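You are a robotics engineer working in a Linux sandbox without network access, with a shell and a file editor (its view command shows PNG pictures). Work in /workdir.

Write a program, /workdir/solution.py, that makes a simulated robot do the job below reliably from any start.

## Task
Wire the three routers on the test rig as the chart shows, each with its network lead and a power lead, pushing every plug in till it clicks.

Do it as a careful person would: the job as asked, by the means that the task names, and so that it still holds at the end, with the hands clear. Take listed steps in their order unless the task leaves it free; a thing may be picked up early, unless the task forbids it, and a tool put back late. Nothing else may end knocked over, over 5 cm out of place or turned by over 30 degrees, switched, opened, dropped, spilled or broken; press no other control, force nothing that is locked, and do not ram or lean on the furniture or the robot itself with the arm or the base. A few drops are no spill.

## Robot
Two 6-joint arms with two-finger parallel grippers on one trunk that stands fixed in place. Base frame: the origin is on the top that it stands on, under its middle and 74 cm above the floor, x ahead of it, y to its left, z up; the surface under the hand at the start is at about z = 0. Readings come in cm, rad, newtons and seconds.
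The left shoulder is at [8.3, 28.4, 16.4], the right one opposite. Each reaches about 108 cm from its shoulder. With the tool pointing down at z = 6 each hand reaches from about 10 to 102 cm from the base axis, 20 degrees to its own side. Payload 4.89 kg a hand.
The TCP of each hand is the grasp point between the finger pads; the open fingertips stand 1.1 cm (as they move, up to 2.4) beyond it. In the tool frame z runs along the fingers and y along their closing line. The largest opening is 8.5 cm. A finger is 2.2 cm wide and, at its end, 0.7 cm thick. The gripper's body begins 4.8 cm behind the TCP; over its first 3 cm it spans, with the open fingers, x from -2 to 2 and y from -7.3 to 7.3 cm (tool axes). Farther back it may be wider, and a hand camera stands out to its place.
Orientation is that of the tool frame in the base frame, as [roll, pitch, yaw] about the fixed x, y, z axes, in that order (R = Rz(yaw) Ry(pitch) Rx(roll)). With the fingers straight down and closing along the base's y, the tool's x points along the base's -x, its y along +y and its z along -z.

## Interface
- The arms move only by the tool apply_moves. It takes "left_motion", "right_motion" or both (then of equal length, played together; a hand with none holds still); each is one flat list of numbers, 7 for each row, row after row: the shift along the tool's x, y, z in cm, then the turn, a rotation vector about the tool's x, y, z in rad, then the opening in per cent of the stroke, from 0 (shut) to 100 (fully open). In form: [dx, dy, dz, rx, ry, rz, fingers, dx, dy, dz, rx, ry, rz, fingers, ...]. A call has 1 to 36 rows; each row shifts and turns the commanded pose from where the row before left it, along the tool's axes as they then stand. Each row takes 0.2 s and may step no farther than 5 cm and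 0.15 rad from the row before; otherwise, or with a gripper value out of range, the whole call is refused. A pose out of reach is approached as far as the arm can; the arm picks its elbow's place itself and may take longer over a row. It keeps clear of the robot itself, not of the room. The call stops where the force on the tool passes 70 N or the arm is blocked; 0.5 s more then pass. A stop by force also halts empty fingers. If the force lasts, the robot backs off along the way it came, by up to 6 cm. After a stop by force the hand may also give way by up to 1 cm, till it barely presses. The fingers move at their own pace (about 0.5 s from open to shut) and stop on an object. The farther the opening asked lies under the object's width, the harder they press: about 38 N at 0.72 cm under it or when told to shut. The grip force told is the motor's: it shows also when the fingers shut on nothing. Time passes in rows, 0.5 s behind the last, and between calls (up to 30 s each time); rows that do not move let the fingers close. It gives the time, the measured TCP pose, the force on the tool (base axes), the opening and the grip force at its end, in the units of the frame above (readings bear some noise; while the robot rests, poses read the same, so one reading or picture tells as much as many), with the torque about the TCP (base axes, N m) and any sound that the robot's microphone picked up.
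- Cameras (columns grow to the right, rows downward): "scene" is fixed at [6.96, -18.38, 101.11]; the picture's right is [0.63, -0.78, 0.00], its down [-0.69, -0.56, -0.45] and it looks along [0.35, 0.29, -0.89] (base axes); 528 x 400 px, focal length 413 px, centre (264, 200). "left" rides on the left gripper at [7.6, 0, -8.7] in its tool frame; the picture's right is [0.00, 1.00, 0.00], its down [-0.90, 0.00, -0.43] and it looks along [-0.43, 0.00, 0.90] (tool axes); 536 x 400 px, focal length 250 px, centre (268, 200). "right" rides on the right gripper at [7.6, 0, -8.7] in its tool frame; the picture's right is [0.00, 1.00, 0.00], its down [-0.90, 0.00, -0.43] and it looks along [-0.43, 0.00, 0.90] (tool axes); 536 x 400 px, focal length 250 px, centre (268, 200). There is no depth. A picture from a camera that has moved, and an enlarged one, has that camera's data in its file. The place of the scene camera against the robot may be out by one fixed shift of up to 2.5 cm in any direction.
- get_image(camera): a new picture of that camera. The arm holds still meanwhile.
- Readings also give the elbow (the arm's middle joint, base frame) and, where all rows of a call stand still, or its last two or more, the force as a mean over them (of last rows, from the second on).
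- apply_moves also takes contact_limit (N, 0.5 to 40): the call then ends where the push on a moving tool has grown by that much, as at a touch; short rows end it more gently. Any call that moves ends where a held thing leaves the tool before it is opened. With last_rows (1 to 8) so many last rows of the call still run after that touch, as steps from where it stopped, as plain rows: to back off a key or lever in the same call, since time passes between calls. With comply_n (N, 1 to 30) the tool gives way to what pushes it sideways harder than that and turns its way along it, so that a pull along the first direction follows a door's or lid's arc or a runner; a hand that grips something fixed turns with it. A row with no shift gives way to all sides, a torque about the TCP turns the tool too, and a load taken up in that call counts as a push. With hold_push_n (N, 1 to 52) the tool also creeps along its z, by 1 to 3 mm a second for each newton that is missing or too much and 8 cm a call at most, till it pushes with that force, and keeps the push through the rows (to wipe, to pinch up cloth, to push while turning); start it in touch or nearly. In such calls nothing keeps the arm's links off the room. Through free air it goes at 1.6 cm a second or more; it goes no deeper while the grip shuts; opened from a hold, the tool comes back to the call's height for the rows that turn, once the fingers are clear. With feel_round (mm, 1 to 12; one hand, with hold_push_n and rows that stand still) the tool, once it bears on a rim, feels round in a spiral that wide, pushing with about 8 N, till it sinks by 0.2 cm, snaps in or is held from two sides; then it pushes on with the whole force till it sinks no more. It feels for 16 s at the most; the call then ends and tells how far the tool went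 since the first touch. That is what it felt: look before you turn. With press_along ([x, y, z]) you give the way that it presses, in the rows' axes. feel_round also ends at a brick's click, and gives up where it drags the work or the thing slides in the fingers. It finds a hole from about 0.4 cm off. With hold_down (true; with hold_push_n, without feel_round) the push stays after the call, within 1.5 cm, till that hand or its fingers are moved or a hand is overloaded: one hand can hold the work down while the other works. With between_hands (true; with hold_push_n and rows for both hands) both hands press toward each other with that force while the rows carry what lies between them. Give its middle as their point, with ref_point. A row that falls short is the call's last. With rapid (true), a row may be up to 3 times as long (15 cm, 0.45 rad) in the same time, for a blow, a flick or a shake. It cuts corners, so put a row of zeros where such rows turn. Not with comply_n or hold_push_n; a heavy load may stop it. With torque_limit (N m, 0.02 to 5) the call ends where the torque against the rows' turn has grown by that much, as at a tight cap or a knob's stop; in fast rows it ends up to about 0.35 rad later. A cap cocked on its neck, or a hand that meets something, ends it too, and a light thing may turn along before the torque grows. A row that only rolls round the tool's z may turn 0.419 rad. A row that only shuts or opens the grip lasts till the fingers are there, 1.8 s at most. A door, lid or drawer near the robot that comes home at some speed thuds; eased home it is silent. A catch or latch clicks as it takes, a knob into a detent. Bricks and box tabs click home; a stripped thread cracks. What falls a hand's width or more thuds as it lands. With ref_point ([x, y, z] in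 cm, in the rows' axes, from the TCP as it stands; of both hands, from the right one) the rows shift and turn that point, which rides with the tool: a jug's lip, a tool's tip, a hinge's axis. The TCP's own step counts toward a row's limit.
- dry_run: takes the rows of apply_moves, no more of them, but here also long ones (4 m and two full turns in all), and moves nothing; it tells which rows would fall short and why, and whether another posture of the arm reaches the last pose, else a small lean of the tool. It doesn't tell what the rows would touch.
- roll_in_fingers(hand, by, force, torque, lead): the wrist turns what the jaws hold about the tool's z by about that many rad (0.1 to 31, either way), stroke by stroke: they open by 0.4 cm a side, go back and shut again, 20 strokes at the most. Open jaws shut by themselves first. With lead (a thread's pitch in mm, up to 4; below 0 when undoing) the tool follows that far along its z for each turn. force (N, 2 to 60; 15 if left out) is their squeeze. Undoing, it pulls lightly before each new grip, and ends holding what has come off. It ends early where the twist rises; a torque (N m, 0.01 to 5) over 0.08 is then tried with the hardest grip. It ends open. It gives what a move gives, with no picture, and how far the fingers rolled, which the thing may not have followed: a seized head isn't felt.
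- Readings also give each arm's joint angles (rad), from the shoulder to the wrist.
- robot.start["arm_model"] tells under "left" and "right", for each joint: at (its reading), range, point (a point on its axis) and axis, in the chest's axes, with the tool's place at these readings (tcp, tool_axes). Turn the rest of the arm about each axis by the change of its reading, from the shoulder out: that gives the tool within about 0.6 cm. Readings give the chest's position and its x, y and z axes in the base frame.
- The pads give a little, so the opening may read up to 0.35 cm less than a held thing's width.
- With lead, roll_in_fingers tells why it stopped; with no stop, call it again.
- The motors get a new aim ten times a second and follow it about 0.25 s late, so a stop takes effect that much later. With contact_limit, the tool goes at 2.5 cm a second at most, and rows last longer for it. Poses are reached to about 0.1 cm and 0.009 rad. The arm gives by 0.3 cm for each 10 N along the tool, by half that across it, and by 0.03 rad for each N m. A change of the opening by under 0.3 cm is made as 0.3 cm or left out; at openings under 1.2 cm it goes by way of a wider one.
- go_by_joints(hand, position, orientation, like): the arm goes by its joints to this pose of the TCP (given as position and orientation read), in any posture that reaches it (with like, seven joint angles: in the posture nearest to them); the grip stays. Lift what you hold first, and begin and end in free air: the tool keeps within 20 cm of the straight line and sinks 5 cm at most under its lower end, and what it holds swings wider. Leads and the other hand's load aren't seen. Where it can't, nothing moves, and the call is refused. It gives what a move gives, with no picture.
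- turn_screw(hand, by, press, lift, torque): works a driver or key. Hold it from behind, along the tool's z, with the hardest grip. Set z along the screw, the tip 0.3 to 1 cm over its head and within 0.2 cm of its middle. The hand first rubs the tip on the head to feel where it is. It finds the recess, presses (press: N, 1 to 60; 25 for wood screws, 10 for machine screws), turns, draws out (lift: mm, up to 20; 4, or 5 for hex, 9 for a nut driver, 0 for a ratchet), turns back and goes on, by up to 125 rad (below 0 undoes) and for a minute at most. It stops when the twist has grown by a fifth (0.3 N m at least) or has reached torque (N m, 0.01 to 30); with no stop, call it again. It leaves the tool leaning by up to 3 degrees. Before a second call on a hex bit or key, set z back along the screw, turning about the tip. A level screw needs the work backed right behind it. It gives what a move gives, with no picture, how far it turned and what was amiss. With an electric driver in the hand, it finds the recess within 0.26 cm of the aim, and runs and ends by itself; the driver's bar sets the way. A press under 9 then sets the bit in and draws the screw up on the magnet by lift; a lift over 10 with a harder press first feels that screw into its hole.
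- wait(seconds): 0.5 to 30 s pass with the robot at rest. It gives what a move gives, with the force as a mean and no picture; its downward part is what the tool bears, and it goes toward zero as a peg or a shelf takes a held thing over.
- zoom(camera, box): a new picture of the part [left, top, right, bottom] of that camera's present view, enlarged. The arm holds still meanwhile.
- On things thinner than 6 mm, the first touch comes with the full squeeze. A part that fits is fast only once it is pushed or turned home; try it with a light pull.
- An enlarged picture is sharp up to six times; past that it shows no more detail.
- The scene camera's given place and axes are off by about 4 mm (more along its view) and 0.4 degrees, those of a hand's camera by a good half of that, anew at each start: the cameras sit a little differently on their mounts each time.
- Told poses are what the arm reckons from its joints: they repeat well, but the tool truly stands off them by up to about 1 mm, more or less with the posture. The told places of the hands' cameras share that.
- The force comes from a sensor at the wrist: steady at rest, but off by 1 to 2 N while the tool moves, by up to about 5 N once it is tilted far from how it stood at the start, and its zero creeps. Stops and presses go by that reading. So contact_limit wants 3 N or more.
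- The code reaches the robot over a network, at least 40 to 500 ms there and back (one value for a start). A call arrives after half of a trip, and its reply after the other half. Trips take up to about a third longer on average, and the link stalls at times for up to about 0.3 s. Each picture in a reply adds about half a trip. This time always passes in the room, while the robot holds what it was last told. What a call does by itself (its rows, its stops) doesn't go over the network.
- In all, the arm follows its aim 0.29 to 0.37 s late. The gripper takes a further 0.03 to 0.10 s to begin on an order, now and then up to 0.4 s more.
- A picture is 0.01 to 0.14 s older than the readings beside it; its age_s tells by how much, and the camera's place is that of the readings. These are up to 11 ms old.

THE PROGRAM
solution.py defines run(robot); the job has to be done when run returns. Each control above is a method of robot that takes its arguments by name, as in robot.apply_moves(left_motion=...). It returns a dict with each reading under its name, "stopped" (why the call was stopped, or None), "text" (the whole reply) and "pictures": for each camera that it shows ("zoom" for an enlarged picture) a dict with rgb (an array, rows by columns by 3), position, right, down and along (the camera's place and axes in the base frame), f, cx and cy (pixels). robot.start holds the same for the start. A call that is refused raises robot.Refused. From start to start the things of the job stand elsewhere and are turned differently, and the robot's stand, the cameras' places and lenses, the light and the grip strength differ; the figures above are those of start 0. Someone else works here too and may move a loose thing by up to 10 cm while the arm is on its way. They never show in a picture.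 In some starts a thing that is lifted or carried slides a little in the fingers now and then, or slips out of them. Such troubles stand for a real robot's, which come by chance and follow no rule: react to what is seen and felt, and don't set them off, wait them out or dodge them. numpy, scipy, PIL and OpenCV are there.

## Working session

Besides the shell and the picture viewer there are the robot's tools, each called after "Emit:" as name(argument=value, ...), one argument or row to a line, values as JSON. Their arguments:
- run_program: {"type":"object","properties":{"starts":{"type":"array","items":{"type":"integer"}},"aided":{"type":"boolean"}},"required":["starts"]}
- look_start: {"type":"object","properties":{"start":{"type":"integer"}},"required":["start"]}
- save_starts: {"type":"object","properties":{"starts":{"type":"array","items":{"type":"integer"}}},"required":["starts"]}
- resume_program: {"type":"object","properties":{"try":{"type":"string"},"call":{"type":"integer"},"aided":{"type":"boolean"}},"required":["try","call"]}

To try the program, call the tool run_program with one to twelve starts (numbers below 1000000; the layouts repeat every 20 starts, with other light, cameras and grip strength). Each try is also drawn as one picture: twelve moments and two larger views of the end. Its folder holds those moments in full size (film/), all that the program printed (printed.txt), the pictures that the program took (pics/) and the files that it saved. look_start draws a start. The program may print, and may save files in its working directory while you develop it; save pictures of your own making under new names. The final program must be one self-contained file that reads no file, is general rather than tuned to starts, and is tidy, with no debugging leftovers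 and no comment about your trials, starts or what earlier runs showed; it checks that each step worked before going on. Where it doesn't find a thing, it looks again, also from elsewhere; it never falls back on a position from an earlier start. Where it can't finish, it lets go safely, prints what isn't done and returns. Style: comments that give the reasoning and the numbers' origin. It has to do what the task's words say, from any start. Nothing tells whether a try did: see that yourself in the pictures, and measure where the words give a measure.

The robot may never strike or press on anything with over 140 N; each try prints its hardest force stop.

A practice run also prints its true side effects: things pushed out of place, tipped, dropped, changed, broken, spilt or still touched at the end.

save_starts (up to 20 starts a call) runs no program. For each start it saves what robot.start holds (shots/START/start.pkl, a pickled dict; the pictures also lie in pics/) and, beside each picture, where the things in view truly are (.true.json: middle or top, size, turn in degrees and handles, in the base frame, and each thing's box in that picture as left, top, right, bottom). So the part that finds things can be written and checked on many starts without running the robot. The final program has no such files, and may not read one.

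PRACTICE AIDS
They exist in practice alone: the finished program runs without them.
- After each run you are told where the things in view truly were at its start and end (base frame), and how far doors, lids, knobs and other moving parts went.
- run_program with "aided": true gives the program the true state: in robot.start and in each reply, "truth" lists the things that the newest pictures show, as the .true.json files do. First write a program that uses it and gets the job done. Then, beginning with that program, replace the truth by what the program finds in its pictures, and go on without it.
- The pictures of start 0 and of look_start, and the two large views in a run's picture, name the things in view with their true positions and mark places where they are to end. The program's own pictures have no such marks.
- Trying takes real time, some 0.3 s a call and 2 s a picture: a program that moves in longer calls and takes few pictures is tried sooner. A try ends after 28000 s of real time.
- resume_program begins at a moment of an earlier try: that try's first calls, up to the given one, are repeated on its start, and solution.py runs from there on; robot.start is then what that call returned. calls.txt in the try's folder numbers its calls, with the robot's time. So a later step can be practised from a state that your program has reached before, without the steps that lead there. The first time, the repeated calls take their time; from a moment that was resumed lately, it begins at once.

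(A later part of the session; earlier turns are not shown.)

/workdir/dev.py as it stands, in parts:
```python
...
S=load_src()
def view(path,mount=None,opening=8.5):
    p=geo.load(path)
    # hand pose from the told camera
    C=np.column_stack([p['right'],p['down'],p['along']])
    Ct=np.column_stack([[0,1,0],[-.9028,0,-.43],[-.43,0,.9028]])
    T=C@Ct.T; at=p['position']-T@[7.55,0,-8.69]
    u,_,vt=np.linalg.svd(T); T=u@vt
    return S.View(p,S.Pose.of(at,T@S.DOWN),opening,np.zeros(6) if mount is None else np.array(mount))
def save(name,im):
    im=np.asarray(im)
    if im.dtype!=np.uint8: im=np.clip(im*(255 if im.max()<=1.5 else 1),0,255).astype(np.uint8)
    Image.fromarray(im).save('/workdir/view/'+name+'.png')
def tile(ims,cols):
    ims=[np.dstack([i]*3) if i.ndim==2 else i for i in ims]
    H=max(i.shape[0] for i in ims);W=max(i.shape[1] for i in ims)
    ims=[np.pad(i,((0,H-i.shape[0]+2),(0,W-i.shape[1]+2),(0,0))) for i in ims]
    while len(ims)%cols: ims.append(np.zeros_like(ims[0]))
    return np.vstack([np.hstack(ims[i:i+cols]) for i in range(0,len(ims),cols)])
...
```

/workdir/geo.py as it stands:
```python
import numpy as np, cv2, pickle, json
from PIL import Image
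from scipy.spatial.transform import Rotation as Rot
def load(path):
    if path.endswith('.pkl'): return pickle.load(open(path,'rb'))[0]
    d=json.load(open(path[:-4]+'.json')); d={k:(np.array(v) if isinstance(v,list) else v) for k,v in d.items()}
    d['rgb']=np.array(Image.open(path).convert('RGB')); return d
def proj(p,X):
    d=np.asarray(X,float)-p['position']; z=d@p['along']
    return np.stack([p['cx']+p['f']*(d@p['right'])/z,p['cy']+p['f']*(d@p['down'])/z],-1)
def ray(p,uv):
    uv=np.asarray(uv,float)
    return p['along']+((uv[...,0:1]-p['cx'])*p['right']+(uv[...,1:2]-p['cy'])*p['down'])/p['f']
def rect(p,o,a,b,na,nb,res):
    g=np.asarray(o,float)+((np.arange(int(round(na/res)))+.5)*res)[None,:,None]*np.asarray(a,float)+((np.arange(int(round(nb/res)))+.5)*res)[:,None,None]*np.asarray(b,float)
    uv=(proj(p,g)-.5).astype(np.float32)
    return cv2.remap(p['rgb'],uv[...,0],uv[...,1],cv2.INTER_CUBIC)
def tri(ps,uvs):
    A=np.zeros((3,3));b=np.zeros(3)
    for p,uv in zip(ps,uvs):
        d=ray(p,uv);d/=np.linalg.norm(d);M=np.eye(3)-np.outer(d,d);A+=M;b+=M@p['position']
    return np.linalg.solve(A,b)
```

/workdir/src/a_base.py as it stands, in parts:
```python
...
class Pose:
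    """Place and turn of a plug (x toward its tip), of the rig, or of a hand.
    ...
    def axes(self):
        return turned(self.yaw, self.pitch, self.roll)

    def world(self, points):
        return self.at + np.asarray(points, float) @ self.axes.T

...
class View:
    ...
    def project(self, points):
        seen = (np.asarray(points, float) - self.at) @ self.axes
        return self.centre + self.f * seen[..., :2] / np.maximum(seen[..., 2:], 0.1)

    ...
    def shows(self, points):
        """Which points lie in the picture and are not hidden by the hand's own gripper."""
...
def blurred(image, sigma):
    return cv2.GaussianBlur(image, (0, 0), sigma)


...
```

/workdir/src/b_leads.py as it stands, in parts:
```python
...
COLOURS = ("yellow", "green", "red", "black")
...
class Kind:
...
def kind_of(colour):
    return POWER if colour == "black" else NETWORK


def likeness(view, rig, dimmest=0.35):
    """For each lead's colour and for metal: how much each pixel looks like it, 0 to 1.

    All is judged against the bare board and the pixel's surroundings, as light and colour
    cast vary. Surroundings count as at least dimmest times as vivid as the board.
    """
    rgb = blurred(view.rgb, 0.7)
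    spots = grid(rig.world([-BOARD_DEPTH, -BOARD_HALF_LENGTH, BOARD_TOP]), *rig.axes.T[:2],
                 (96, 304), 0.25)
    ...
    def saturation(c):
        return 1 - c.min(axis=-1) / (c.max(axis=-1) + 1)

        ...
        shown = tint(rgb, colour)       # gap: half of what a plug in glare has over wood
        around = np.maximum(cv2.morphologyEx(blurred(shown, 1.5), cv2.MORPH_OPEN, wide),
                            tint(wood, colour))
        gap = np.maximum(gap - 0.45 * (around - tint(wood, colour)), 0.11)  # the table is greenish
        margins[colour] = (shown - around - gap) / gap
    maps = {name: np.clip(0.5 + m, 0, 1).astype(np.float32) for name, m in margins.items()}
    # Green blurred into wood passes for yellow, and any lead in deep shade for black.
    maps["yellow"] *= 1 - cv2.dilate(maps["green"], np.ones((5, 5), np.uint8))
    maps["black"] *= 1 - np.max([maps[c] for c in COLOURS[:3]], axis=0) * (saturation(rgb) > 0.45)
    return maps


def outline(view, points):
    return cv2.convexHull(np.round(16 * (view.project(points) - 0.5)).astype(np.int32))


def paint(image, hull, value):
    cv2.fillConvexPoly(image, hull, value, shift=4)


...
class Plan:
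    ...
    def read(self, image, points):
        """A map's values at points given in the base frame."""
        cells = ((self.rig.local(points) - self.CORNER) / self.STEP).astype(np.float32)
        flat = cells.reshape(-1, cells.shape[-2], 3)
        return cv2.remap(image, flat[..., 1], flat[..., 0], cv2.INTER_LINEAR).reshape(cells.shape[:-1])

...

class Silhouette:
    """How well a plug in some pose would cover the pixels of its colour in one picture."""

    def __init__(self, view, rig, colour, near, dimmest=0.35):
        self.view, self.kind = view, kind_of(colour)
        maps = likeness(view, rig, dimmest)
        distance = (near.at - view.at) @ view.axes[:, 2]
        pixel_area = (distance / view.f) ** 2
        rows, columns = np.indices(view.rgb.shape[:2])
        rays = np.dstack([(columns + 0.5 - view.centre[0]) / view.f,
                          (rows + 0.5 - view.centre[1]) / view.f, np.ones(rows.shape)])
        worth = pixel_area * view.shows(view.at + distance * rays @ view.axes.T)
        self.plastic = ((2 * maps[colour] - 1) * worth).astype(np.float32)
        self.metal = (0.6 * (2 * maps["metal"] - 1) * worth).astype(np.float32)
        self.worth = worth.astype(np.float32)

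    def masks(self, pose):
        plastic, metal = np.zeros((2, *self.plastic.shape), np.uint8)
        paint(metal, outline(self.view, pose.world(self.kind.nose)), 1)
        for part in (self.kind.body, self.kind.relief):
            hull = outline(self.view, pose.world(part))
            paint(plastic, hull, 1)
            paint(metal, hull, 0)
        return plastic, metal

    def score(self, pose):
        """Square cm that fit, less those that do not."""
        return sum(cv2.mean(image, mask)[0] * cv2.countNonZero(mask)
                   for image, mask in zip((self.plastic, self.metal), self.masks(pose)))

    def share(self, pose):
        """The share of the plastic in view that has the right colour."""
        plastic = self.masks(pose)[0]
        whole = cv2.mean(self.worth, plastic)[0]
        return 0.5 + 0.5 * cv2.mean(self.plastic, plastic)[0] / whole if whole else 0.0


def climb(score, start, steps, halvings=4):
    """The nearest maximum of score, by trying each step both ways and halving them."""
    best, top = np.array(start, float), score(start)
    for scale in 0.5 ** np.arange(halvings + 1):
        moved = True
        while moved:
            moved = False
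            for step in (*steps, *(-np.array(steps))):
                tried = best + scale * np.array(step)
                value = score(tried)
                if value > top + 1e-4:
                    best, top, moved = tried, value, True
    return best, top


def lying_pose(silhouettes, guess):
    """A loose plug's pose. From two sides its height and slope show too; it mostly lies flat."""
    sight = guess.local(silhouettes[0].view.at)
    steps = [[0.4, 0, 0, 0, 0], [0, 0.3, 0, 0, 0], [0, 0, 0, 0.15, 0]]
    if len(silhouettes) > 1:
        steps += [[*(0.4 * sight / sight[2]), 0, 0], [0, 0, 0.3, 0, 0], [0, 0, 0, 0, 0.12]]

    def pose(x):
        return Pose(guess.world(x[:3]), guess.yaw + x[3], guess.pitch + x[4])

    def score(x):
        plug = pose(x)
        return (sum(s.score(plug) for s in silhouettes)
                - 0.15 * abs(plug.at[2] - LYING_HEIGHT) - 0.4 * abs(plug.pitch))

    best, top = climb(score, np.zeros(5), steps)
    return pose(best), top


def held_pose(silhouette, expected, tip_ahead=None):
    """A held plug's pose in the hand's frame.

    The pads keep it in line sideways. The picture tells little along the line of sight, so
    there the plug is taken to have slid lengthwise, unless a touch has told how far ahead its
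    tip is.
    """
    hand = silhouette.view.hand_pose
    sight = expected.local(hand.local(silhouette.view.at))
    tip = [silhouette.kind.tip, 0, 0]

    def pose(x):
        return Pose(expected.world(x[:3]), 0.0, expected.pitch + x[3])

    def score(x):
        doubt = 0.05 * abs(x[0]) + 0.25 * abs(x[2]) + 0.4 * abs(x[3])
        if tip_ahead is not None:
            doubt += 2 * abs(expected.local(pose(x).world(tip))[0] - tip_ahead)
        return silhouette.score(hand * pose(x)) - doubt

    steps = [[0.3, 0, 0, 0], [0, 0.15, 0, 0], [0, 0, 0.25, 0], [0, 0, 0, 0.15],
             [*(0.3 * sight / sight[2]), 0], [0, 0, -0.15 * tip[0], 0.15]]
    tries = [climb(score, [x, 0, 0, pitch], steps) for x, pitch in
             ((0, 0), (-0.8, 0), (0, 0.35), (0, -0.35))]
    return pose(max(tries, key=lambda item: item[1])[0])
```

View /workdir/view/a.png

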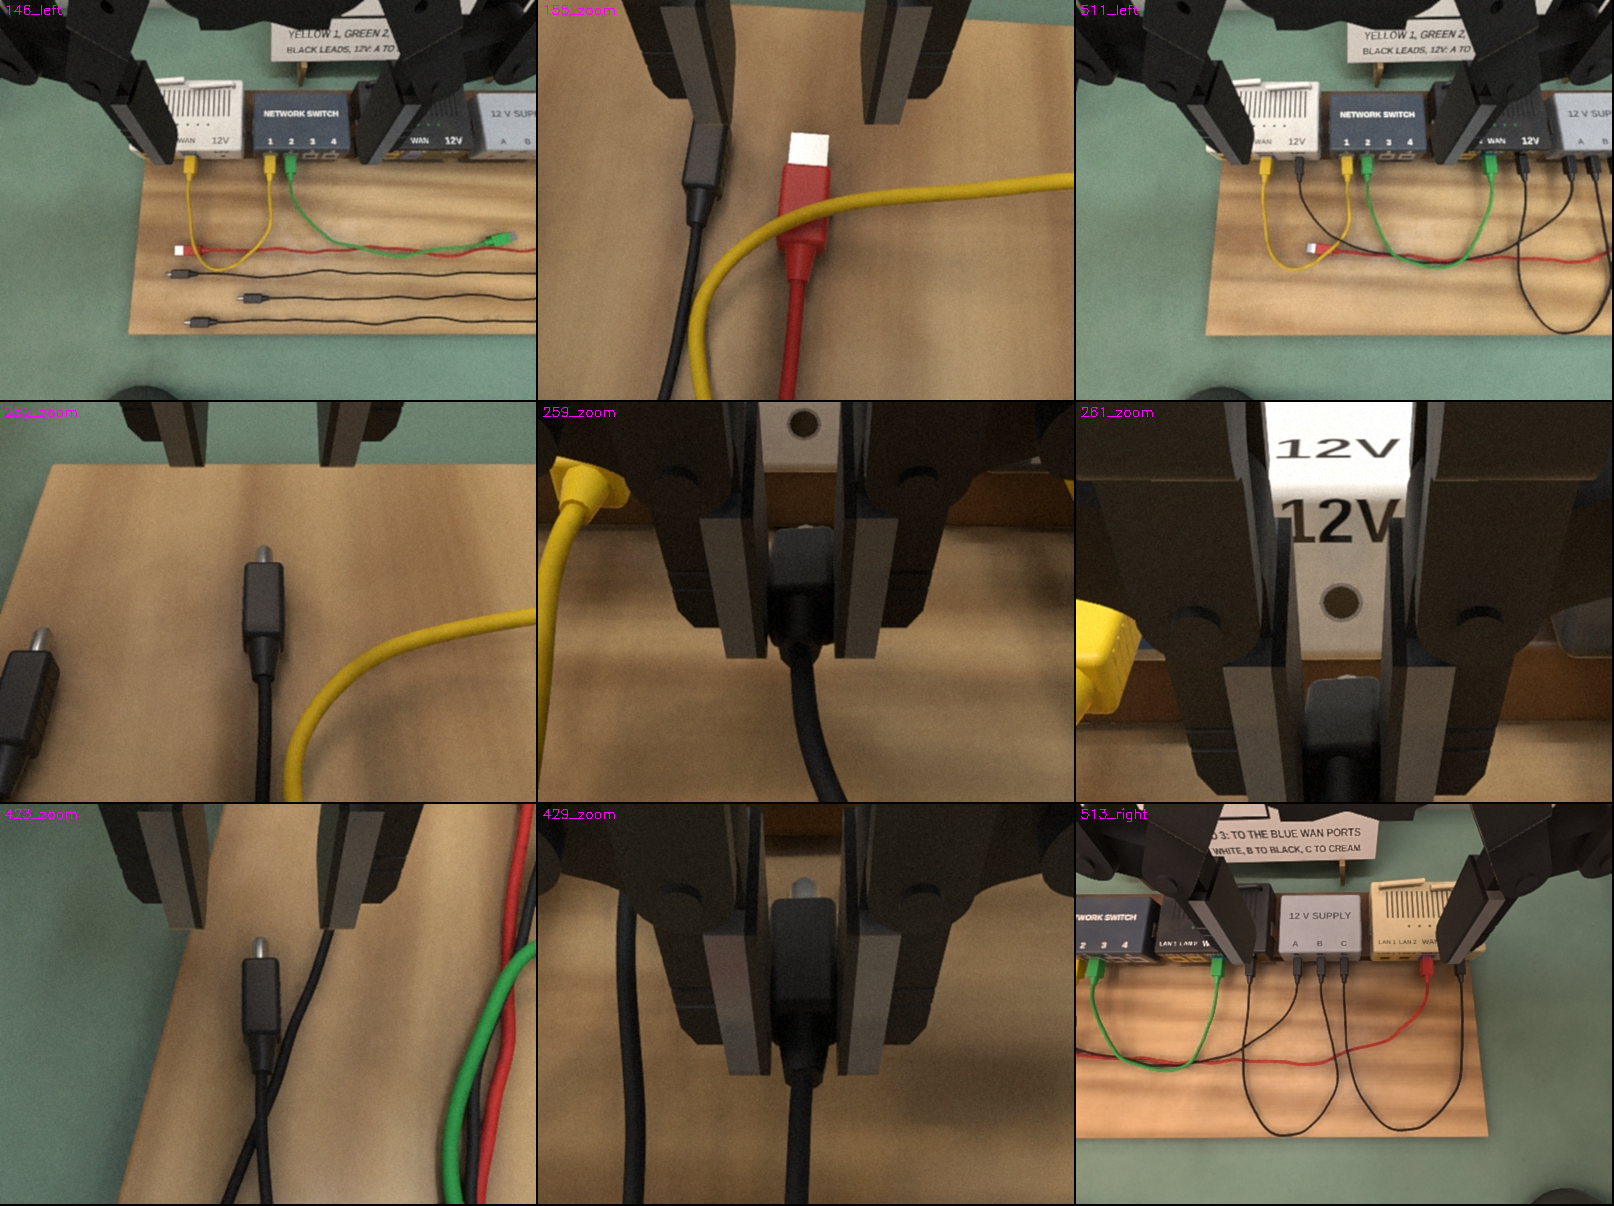

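```bash
cd /workdir; cat >> dev.py <<'E'
def overlay(sil,pose,col=(255,0,255),base=None):
    im=np.clip(sil.view.rgb*1.3,0,255).astype(np.uint8).copy() if base is None else base
    for part in (sil.kind.body,sil.kind.relief,sil.kind.nose):
        cv2.polylines(im,[S.outline(sil.view,pose.world(part))],True,col,1,cv2.LINE_AA,4)
    return im
def smap(sil):
    w=sil.worth.max()
    return np.dstack([np.clip(128+127*sil.plastic/w,0,255),np.clip(128+127*sil.metal/w/0.6,0,255),np.clip(128+127*sil.plastic/w,0,255)]).astype(np.uint8).copy()
def crop(im,sil,pose,r=130):
    u,v=sil.view.project(pose.at).astype(int); im=np.pad(im,((r+200,r+200),(r+200,r+200),(0,0)))
    return im[v+200:v+200+2*r,u+200+r//3:u+200+2*r-r//3][::-1,::-1]
E
cat > t4.py <<'E'
from dev import *
P='runs/017_start18/pics/'; rig=S.Pose(np.array([44.38,6.3,0]),0); mL=[-0.04,0.18,0.40,-.00399,.00114,-.00076]
ims=[]
for a,b,g in ((250,252,S.Pose(np.array([28.2,37.51,2]),1.57)),(421,423,S.Pose(np.array([23.35,15.76,2]),1.75)),(488,490,S.Pose(np.array([24.99,26.12,2]),1.57))):
    sils=[S.Silhouette(view(P+f'{k:03d}_zoom.png',mL,2.3),rig,'black',g) for k in (b,a)]
    p,sc=S.lying_pose(sils,g); print(p,sc)
    for s in sils: ims+= [crop(overlay(s,p),s,p),crop(overlay(s,p,(255,0,0),smap(s)),s,p)]
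save('a',cv2.resize(tile(ims,6),None,fx=1.5,fy=1.5))
E
python t4.py
```

```text
Pose(at=array([28.2 , 36.78,  1.98]), yaw=np.float64(1.57), pitch=np.float64(0.18), roll=0.0) 9.636612626891491
Pose(at=array([23.37, 15.2 ,  1.94]), yaw=np.float64(1.80625), pitch=np.float64(0.105), roll=0.0) 9.402850898165646
Pose(at=array([24.99, 26.13,  1.85]), yaw=np.float64(1.55125), pitch=np.float64(0.015), roll=0.0) 8.8576447586969
```

View /workdir/view/a.png

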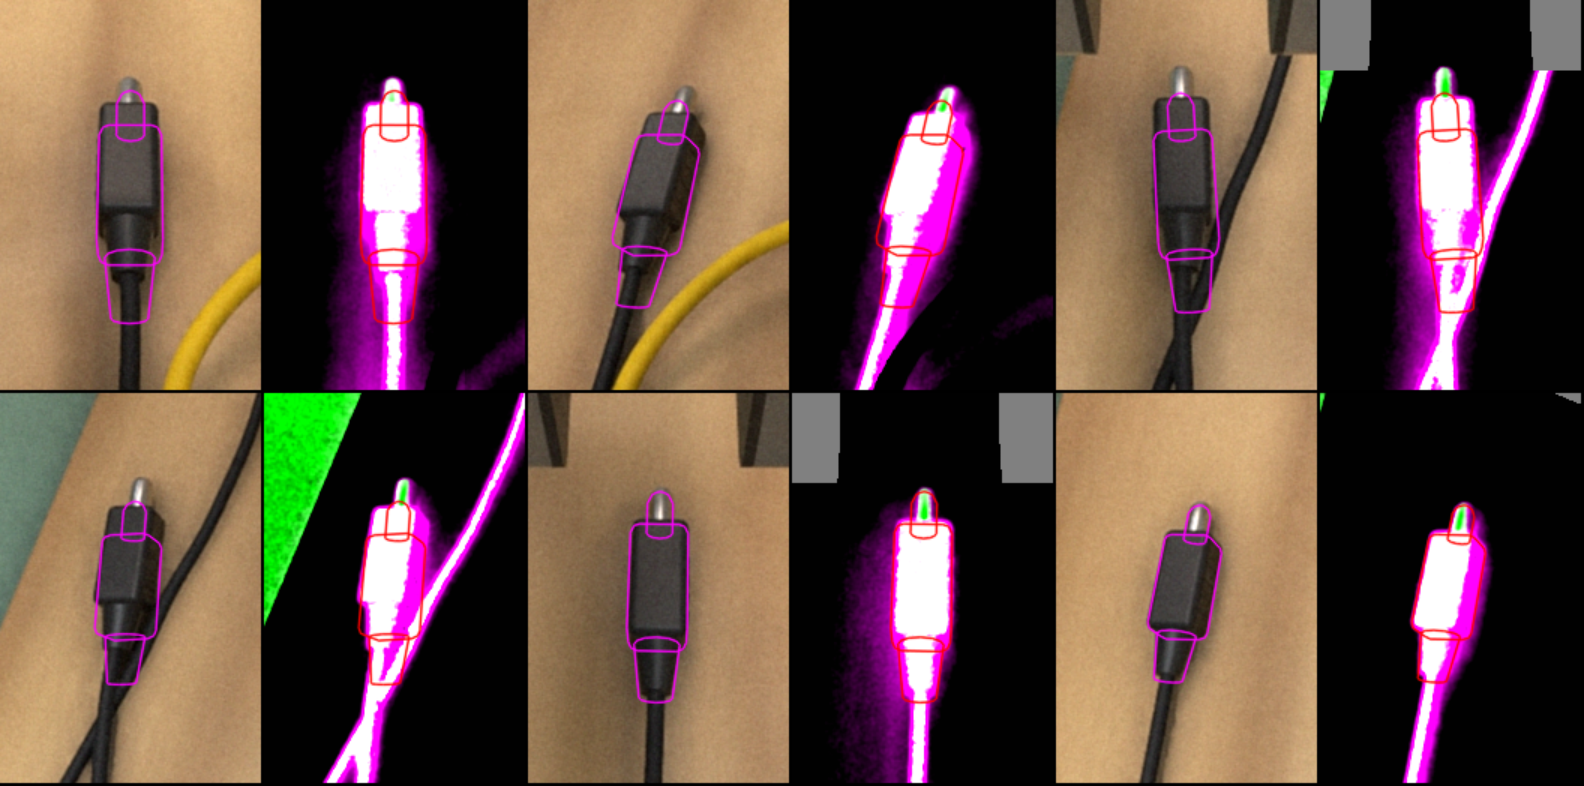

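```bash
cd /workdir; python - <<'E'
s=open('src/b_leads.py').read()
s=s.replace('''    maps["black"] *= 1 - np.max([maps[c] for c in COLOURS[:3]], axis=0) * (saturation(rgb) > 0.45)
    return maps
''','''    maps["black"] *= 1 - np.max([maps[c] for c in COLOURS[:3]], axis=0) * (saturation(rgb) > 0.45)
    if close:   # near by, the shade beside a plug shows, and need not be taken for it
        maps["black"] *= np.maximum(maps["metal"], np.clip(2 * margins["black"] - 1, 0, 1))
    return maps
''')
s=s.replace("def likeness(view, rig, dimmest=0.35):","def likeness(view, rig, close=False, dimmest=0.35):")
a=s.index('class Silhouette'); b=s.index('def climb')
s=s[:a]+'''class Silhouette:
    """How well a plug in some pose would fit one close picture, by its colour and its edges."""

    def __init__(self, view, rig, colour, near, dimmest=0.35):
        self.view, self.kind = view, kind_of(colour)
        distance = (near.at - view.at) @ view.axes[:, 2]
        self.pixel = distance / view.f
        rows, columns = np.indices(view.rgb.shape[:2])
        rays = np.dstack([(columns + 0.5 - view.centre[0]) / view.f,
                          (rows + 0.5 - view.centre[1]) / view.f, np.ones(rows.shape)])
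        self.shown = view.shows(view.at + distance * rays @ view.axes.T).astype(np.float32)
        self.plastic = (2 * likeness(view, rig, True, dimmest)[colour] - 1) * self.shown
        sigma = 0.05 / self.pixel
        soft = blurred(np.sqrt(view.rgb), sigma)
        # Scaled so that a sharp edge reads as its step in brightness.
        self.slopes = [2.5 * sigma * np.gradient(soft, axis=axis) for axis in (1, 0)]

    def parts(self, pose):
        """The outlines of nose, body and relief, and a picture with 1, 2 and 3 on them."""
        hulls = [outline(self.view, pose.world(part))
                 for part in (self.kind.nose, self.kind.body, self.kind.relief)]
        labels = np.zeros(self.plastic.shape, np.uint8)
        for label, hull in enumerate(hulls, 1):
            paint(labels, hull, label)
        return hulls, labels

    def edges(self, hull, labels, hidden_by):
        """Length of this outline that lies on edges of the picture, less the length that does not."""
        loop = np.vstack([hull[:, 0], hull[:1, 0]]) / 16.0
        sides = np.diff(loop, axis=0)
        reach = np.r_[0, np.cumsum(np.hypot(*sides.T))]
        stations = (np.arange(60) + 0.5) * reach[-1] / 60
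        side = np.searchsorted(reach, stations) - 1
        along = sides[side] / np.hypot(*sides[side].T)[:, None]
        points = loop[side] + along * (stations - reach[side])[:, None]
        outward = along[:, ::-1] * [1, -1]
        outside = (points + 3 * outward).astype(np.float32)[None]
        free = ~np.isin(cv2.remap(labels, outside, None, cv2.INTER_NEAREST)[0], hidden_by)
        free &= cv2.remap(self.shown, outside, None, cv2.INTER_NEAREST)[0] > 0
        at = points.astype(np.float32)[None]
        step = np.abs(sum(cv2.remap(slope, at, None, cv2.INTER_LINEAR)[0] * outward[:, [k]]
                          for k, slope in enumerate(self.slopes))).max(axis=1)
        return (step / (step + 2.0) - 0.2)[free].sum() * self.pixel * reach[-1] / 60

    def score(self, pose):
        hulls, labels = self.parts(pose)
        plastic = cv2.compare(labels, 1, cv2.CMP_GT)
        area = cv2.mean(self.plastic, plastic)[0] * cv2.countNonZero(plastic) * self.pixel ** 2
        return 0.6 * area + sum(self.edges(hull, labels, hidden_by)
                                for hull, hidden_by in zip(hulls, ((2, 3), (3,), (2,))))

    def share(self, pose):
        """The share of the plastic in view that has the right colour."""
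        plastic = self.parts(pose)[1] > 1
        return 0.5 + 0.5 * self.plastic[plastic].sum() / (self.shown[plastic].sum() + 1)


'''+s[b:]
s=s.replace('''    best, top = climb(score, np.zeros(5), steps)
    return pose(best), top
''','''    # Edges guide only from near by, so the start is the best of a coarse net.
    starts = [[x, y, 0, 0, 0] for x in np.arange(-0.9, 1, 0.15) for y in (-0.3, -0.15, 0, 0.15, 0.3)]
    best, top = climb(score, max(starts, key=score), steps)
    return pose(best), top
''')
s=s.replace('''    steps = [[0.4, 0, 0, 0, 0], [0, 0.3, 0, 0, 0], [0, 0, 0, 0.15, 0]]
    if len(silhouettes) > 1:
        steps += [[*(0.4 * sight / sight[2]), 0, 0], [0, 0, 0.3, 0, 0], [0, 0, 0, 0, 0.12]]
''','''    steps = [[0.3, 0, 0, 0, 0], [0, 0.2, 0, 0, 0], [0, 0, 0.3, 0, 0], [0, 0, 0, 0.12, 0],
             [0, 0, 0, 0, 0.12], [*(0.4 * sight / sight[2]), 0, 0]]
''')
s=s.replace('''    tries = [climb(score, [x, 0, 0, pitch], steps) for x, pitch in
             ((0, 0), (-0.8, 0), (0, 0.35), (0, -0.35))]
''','''    tries = [climb(score, max(([x, 0, 0, pitch] for x in np.arange(-1.5, 1.1, 0.1)), key=score), steps)
             for pitch in (0, -0.2, 0.2, -0.45, 0.45)]
''')
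s=s.replace("def climb(score, start, steps, halvings=4):","def climb(score, start, steps, halvings=3):")
open('src/b_leads.py','w').write(s)
s=open('dev.py').read()
a=s.index('def smap'); b=s.index('def crop')
s=s[:a]+'''def smap(sil):
    return np.dstack([np.clip(128+127*sil.plastic,0,255)]*3).astype(np.uint8).copy()
'''+s[b:]
open('dev.py','w').write(s)
E
cat > t4.py <<'E'
from dev import *
import re,time
P='runs/017_start18/pics/'; rig=S.Pose(np.array([44.38,6.3,0]),0)
M={'left':[-0.04,0.18,0.40,-.00399,.00114,-.00076],'right':[.07,-.01,.52,-.00379,.00334,.00123]}
Z=sorted(glob.glob(P+'*_zoom.png')); k=0; ims=[]; hs=[]
num=lambda t:[float(x) for x in re.findall(r'-?\d+\.\d+',t)]
for l in open(P+'../printed.txt'):
    if l.startswith('close'):
        w=l.split(); side=w[3]; n=num(l); g=S.Pose(np.array(n[1:4]),n[4])
        col=[c for c,_,a,b in S.CHART if ' '.join(w[1:3]) in(a,b)][0]
        t=time.time()
        sils=[S.Silhouette(view(f,M[side],S.kind_of(col).width+1.1),rig,col,g) for f in (Z[k+1],Z[k])]; k+=2
        p,sc=S.lying_pose(sils,g); q,sc2=S.lying_pose(sils,S.Pose(g.at,g.yaw+np.pi))
        print(w[1:4],p.at,round(p.yaw,2),round(p.pitch,2),round(sc,1),round(sc2,1),[round(float(s.share(p)),2) for s in sils],round(time.time()-t,1))
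        if col=='black': ims+=[crop(overlay(s,p),s,p,110) for s in sils]
    if l.startswith('held'):
        n=num(l); e=S.Pose(np.array(n[:3]),0,n[3]); v=view(Z[k],M[side],S.kind_of(col).width); k+=2
        t=time.time(); s=S.Silhouette(v,rig,col,v.hand_pose*e,0.8); h=S.held_pose(s,e)
        print('     held',h.at-e.at,round(h.pitch-e.pitch,2),round(s.score(v.hand_pose*h),2),round(s.score(v.hand_pose*e),2),round(time.time()-t,1))
        hs.append(crop(overlay(s,v.hand_pose*h),s,v.hand_pose*h,150)[:,20:-20])
save('a',tile(ims,8)); save('b',tile(hs,7))
E
python t4.py
```

```text
['white', 'WAN', 'left'] [37.76 36.35  2.  ] 1.57 0.02 15.1 8.2 [0.99, 0.99] 0.8
     held [ 0.02  0.04 -0.08] 0.06 4.97 4.55 0.9
['switch', '1', 'left'] [36.23  9.26  2.11] -1.13 -0.08 13.9 9.2 [0.99, 0.97] 0.9
     held [ 0.05  0.04 -0.02] -0.01 4.67 4.47 0.8
['switch', '2', 'left'] [34.63 17.84  2.05] 1.57 -0.03 14.9 8.0 [0.97, 0.96] 1.0
     held [ 0.    0.04 -0.06] 0.06 5.07 4.62 0.8
['switch', '3', 'left'] [31.37 35.86  1.98] 1.57 0.0 12.1 5.9 [0.81, 0.79] 1.1
['switch', '3', 'left'] [31.38 35.84  2.01] 1.57 0.0 12.5 4.9 [0.81, 0.8] 0.9
['black', 'WAN', 'right'] [32.9  -7.76  1.93] -1.34 -0.04 13.9 9.2 [0.98, 0.98] 0.9
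     held [0.17 0.02 0.05] 0.01 4.66 2.58 0.9
['cream', 'WAN', 'right'] [ 31.45 -23.43   1.93] -1.62 -0.02 13.4 7.8 [0.99, 0.99] 0.9
     held [0.04 0.02 0.03] 0.02 4.87 4.08 0.9
['white', '12V', 'left'] [28.15 37.4   1.95] 1.57 0.0 11.7 8.5 [0.92, 0.92] 0.9
     held [0.24 0.05 0.2 ] -0.2 2.65 1.19 0.8
['white', '12V', 'left'] [36.33 33.5   2.16] 0.35 -0.12 11.0 7.7 [0.89, 0.91] 1.2
     held [ 0.03  0.04 -0.1 ] -0.12 3.63 2.56 0.9
['supply', 'A', 'right'] [ 28.23 -13.01   2.04] -1.56 -0.02 12.0 8.8 [0.9, 0.89] 1.0
     held [ 0.12  0.02 -0.05] 0.01 3.97 3.48 0.9
['supply', 'B', 'right'] [ 25.03 -24.96   2.  ] -1.57 0.0 12.1 8.7 [0.9, 0.88] 1.1
     held [ 0.09  0.02 -0.01] 0.01 3.73 3.16 0.8
['cream', '12V', 'right'] [ 22.04 -17.96   2.04] -1.57 -0.03 12.2 8.7 [0.87, 0.9] 1.1
     held [0.01 0.02 0.  ] -0.02 3.88 3.8 1.0
['supply', 'C', 'left'] [23.17 15.92  1.96] 1.76 0.04 11.7 8.4 [0.93, 0.93] 1.0
     held [0.7  0.06 0.  ] -0.08 3.72 1.11 0.8
['supply', 'C', 'right'] [ 36.99 -12.4    2.  ] -0.03 -0.04 9.3 6.0 [0.87, 0.77] 0.8
     held [ 0.06  0.02 -0.02] -0.02 3.58 3.32 0.8
['black', '12V', 'left'] [24.99 26.21  1.89] 1.54 0.03 11.9 8.7 [0.91, 0.88] 0.9
     held [0.05 0.04 0.01] 0.03 4.03 3.5 0.8
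```

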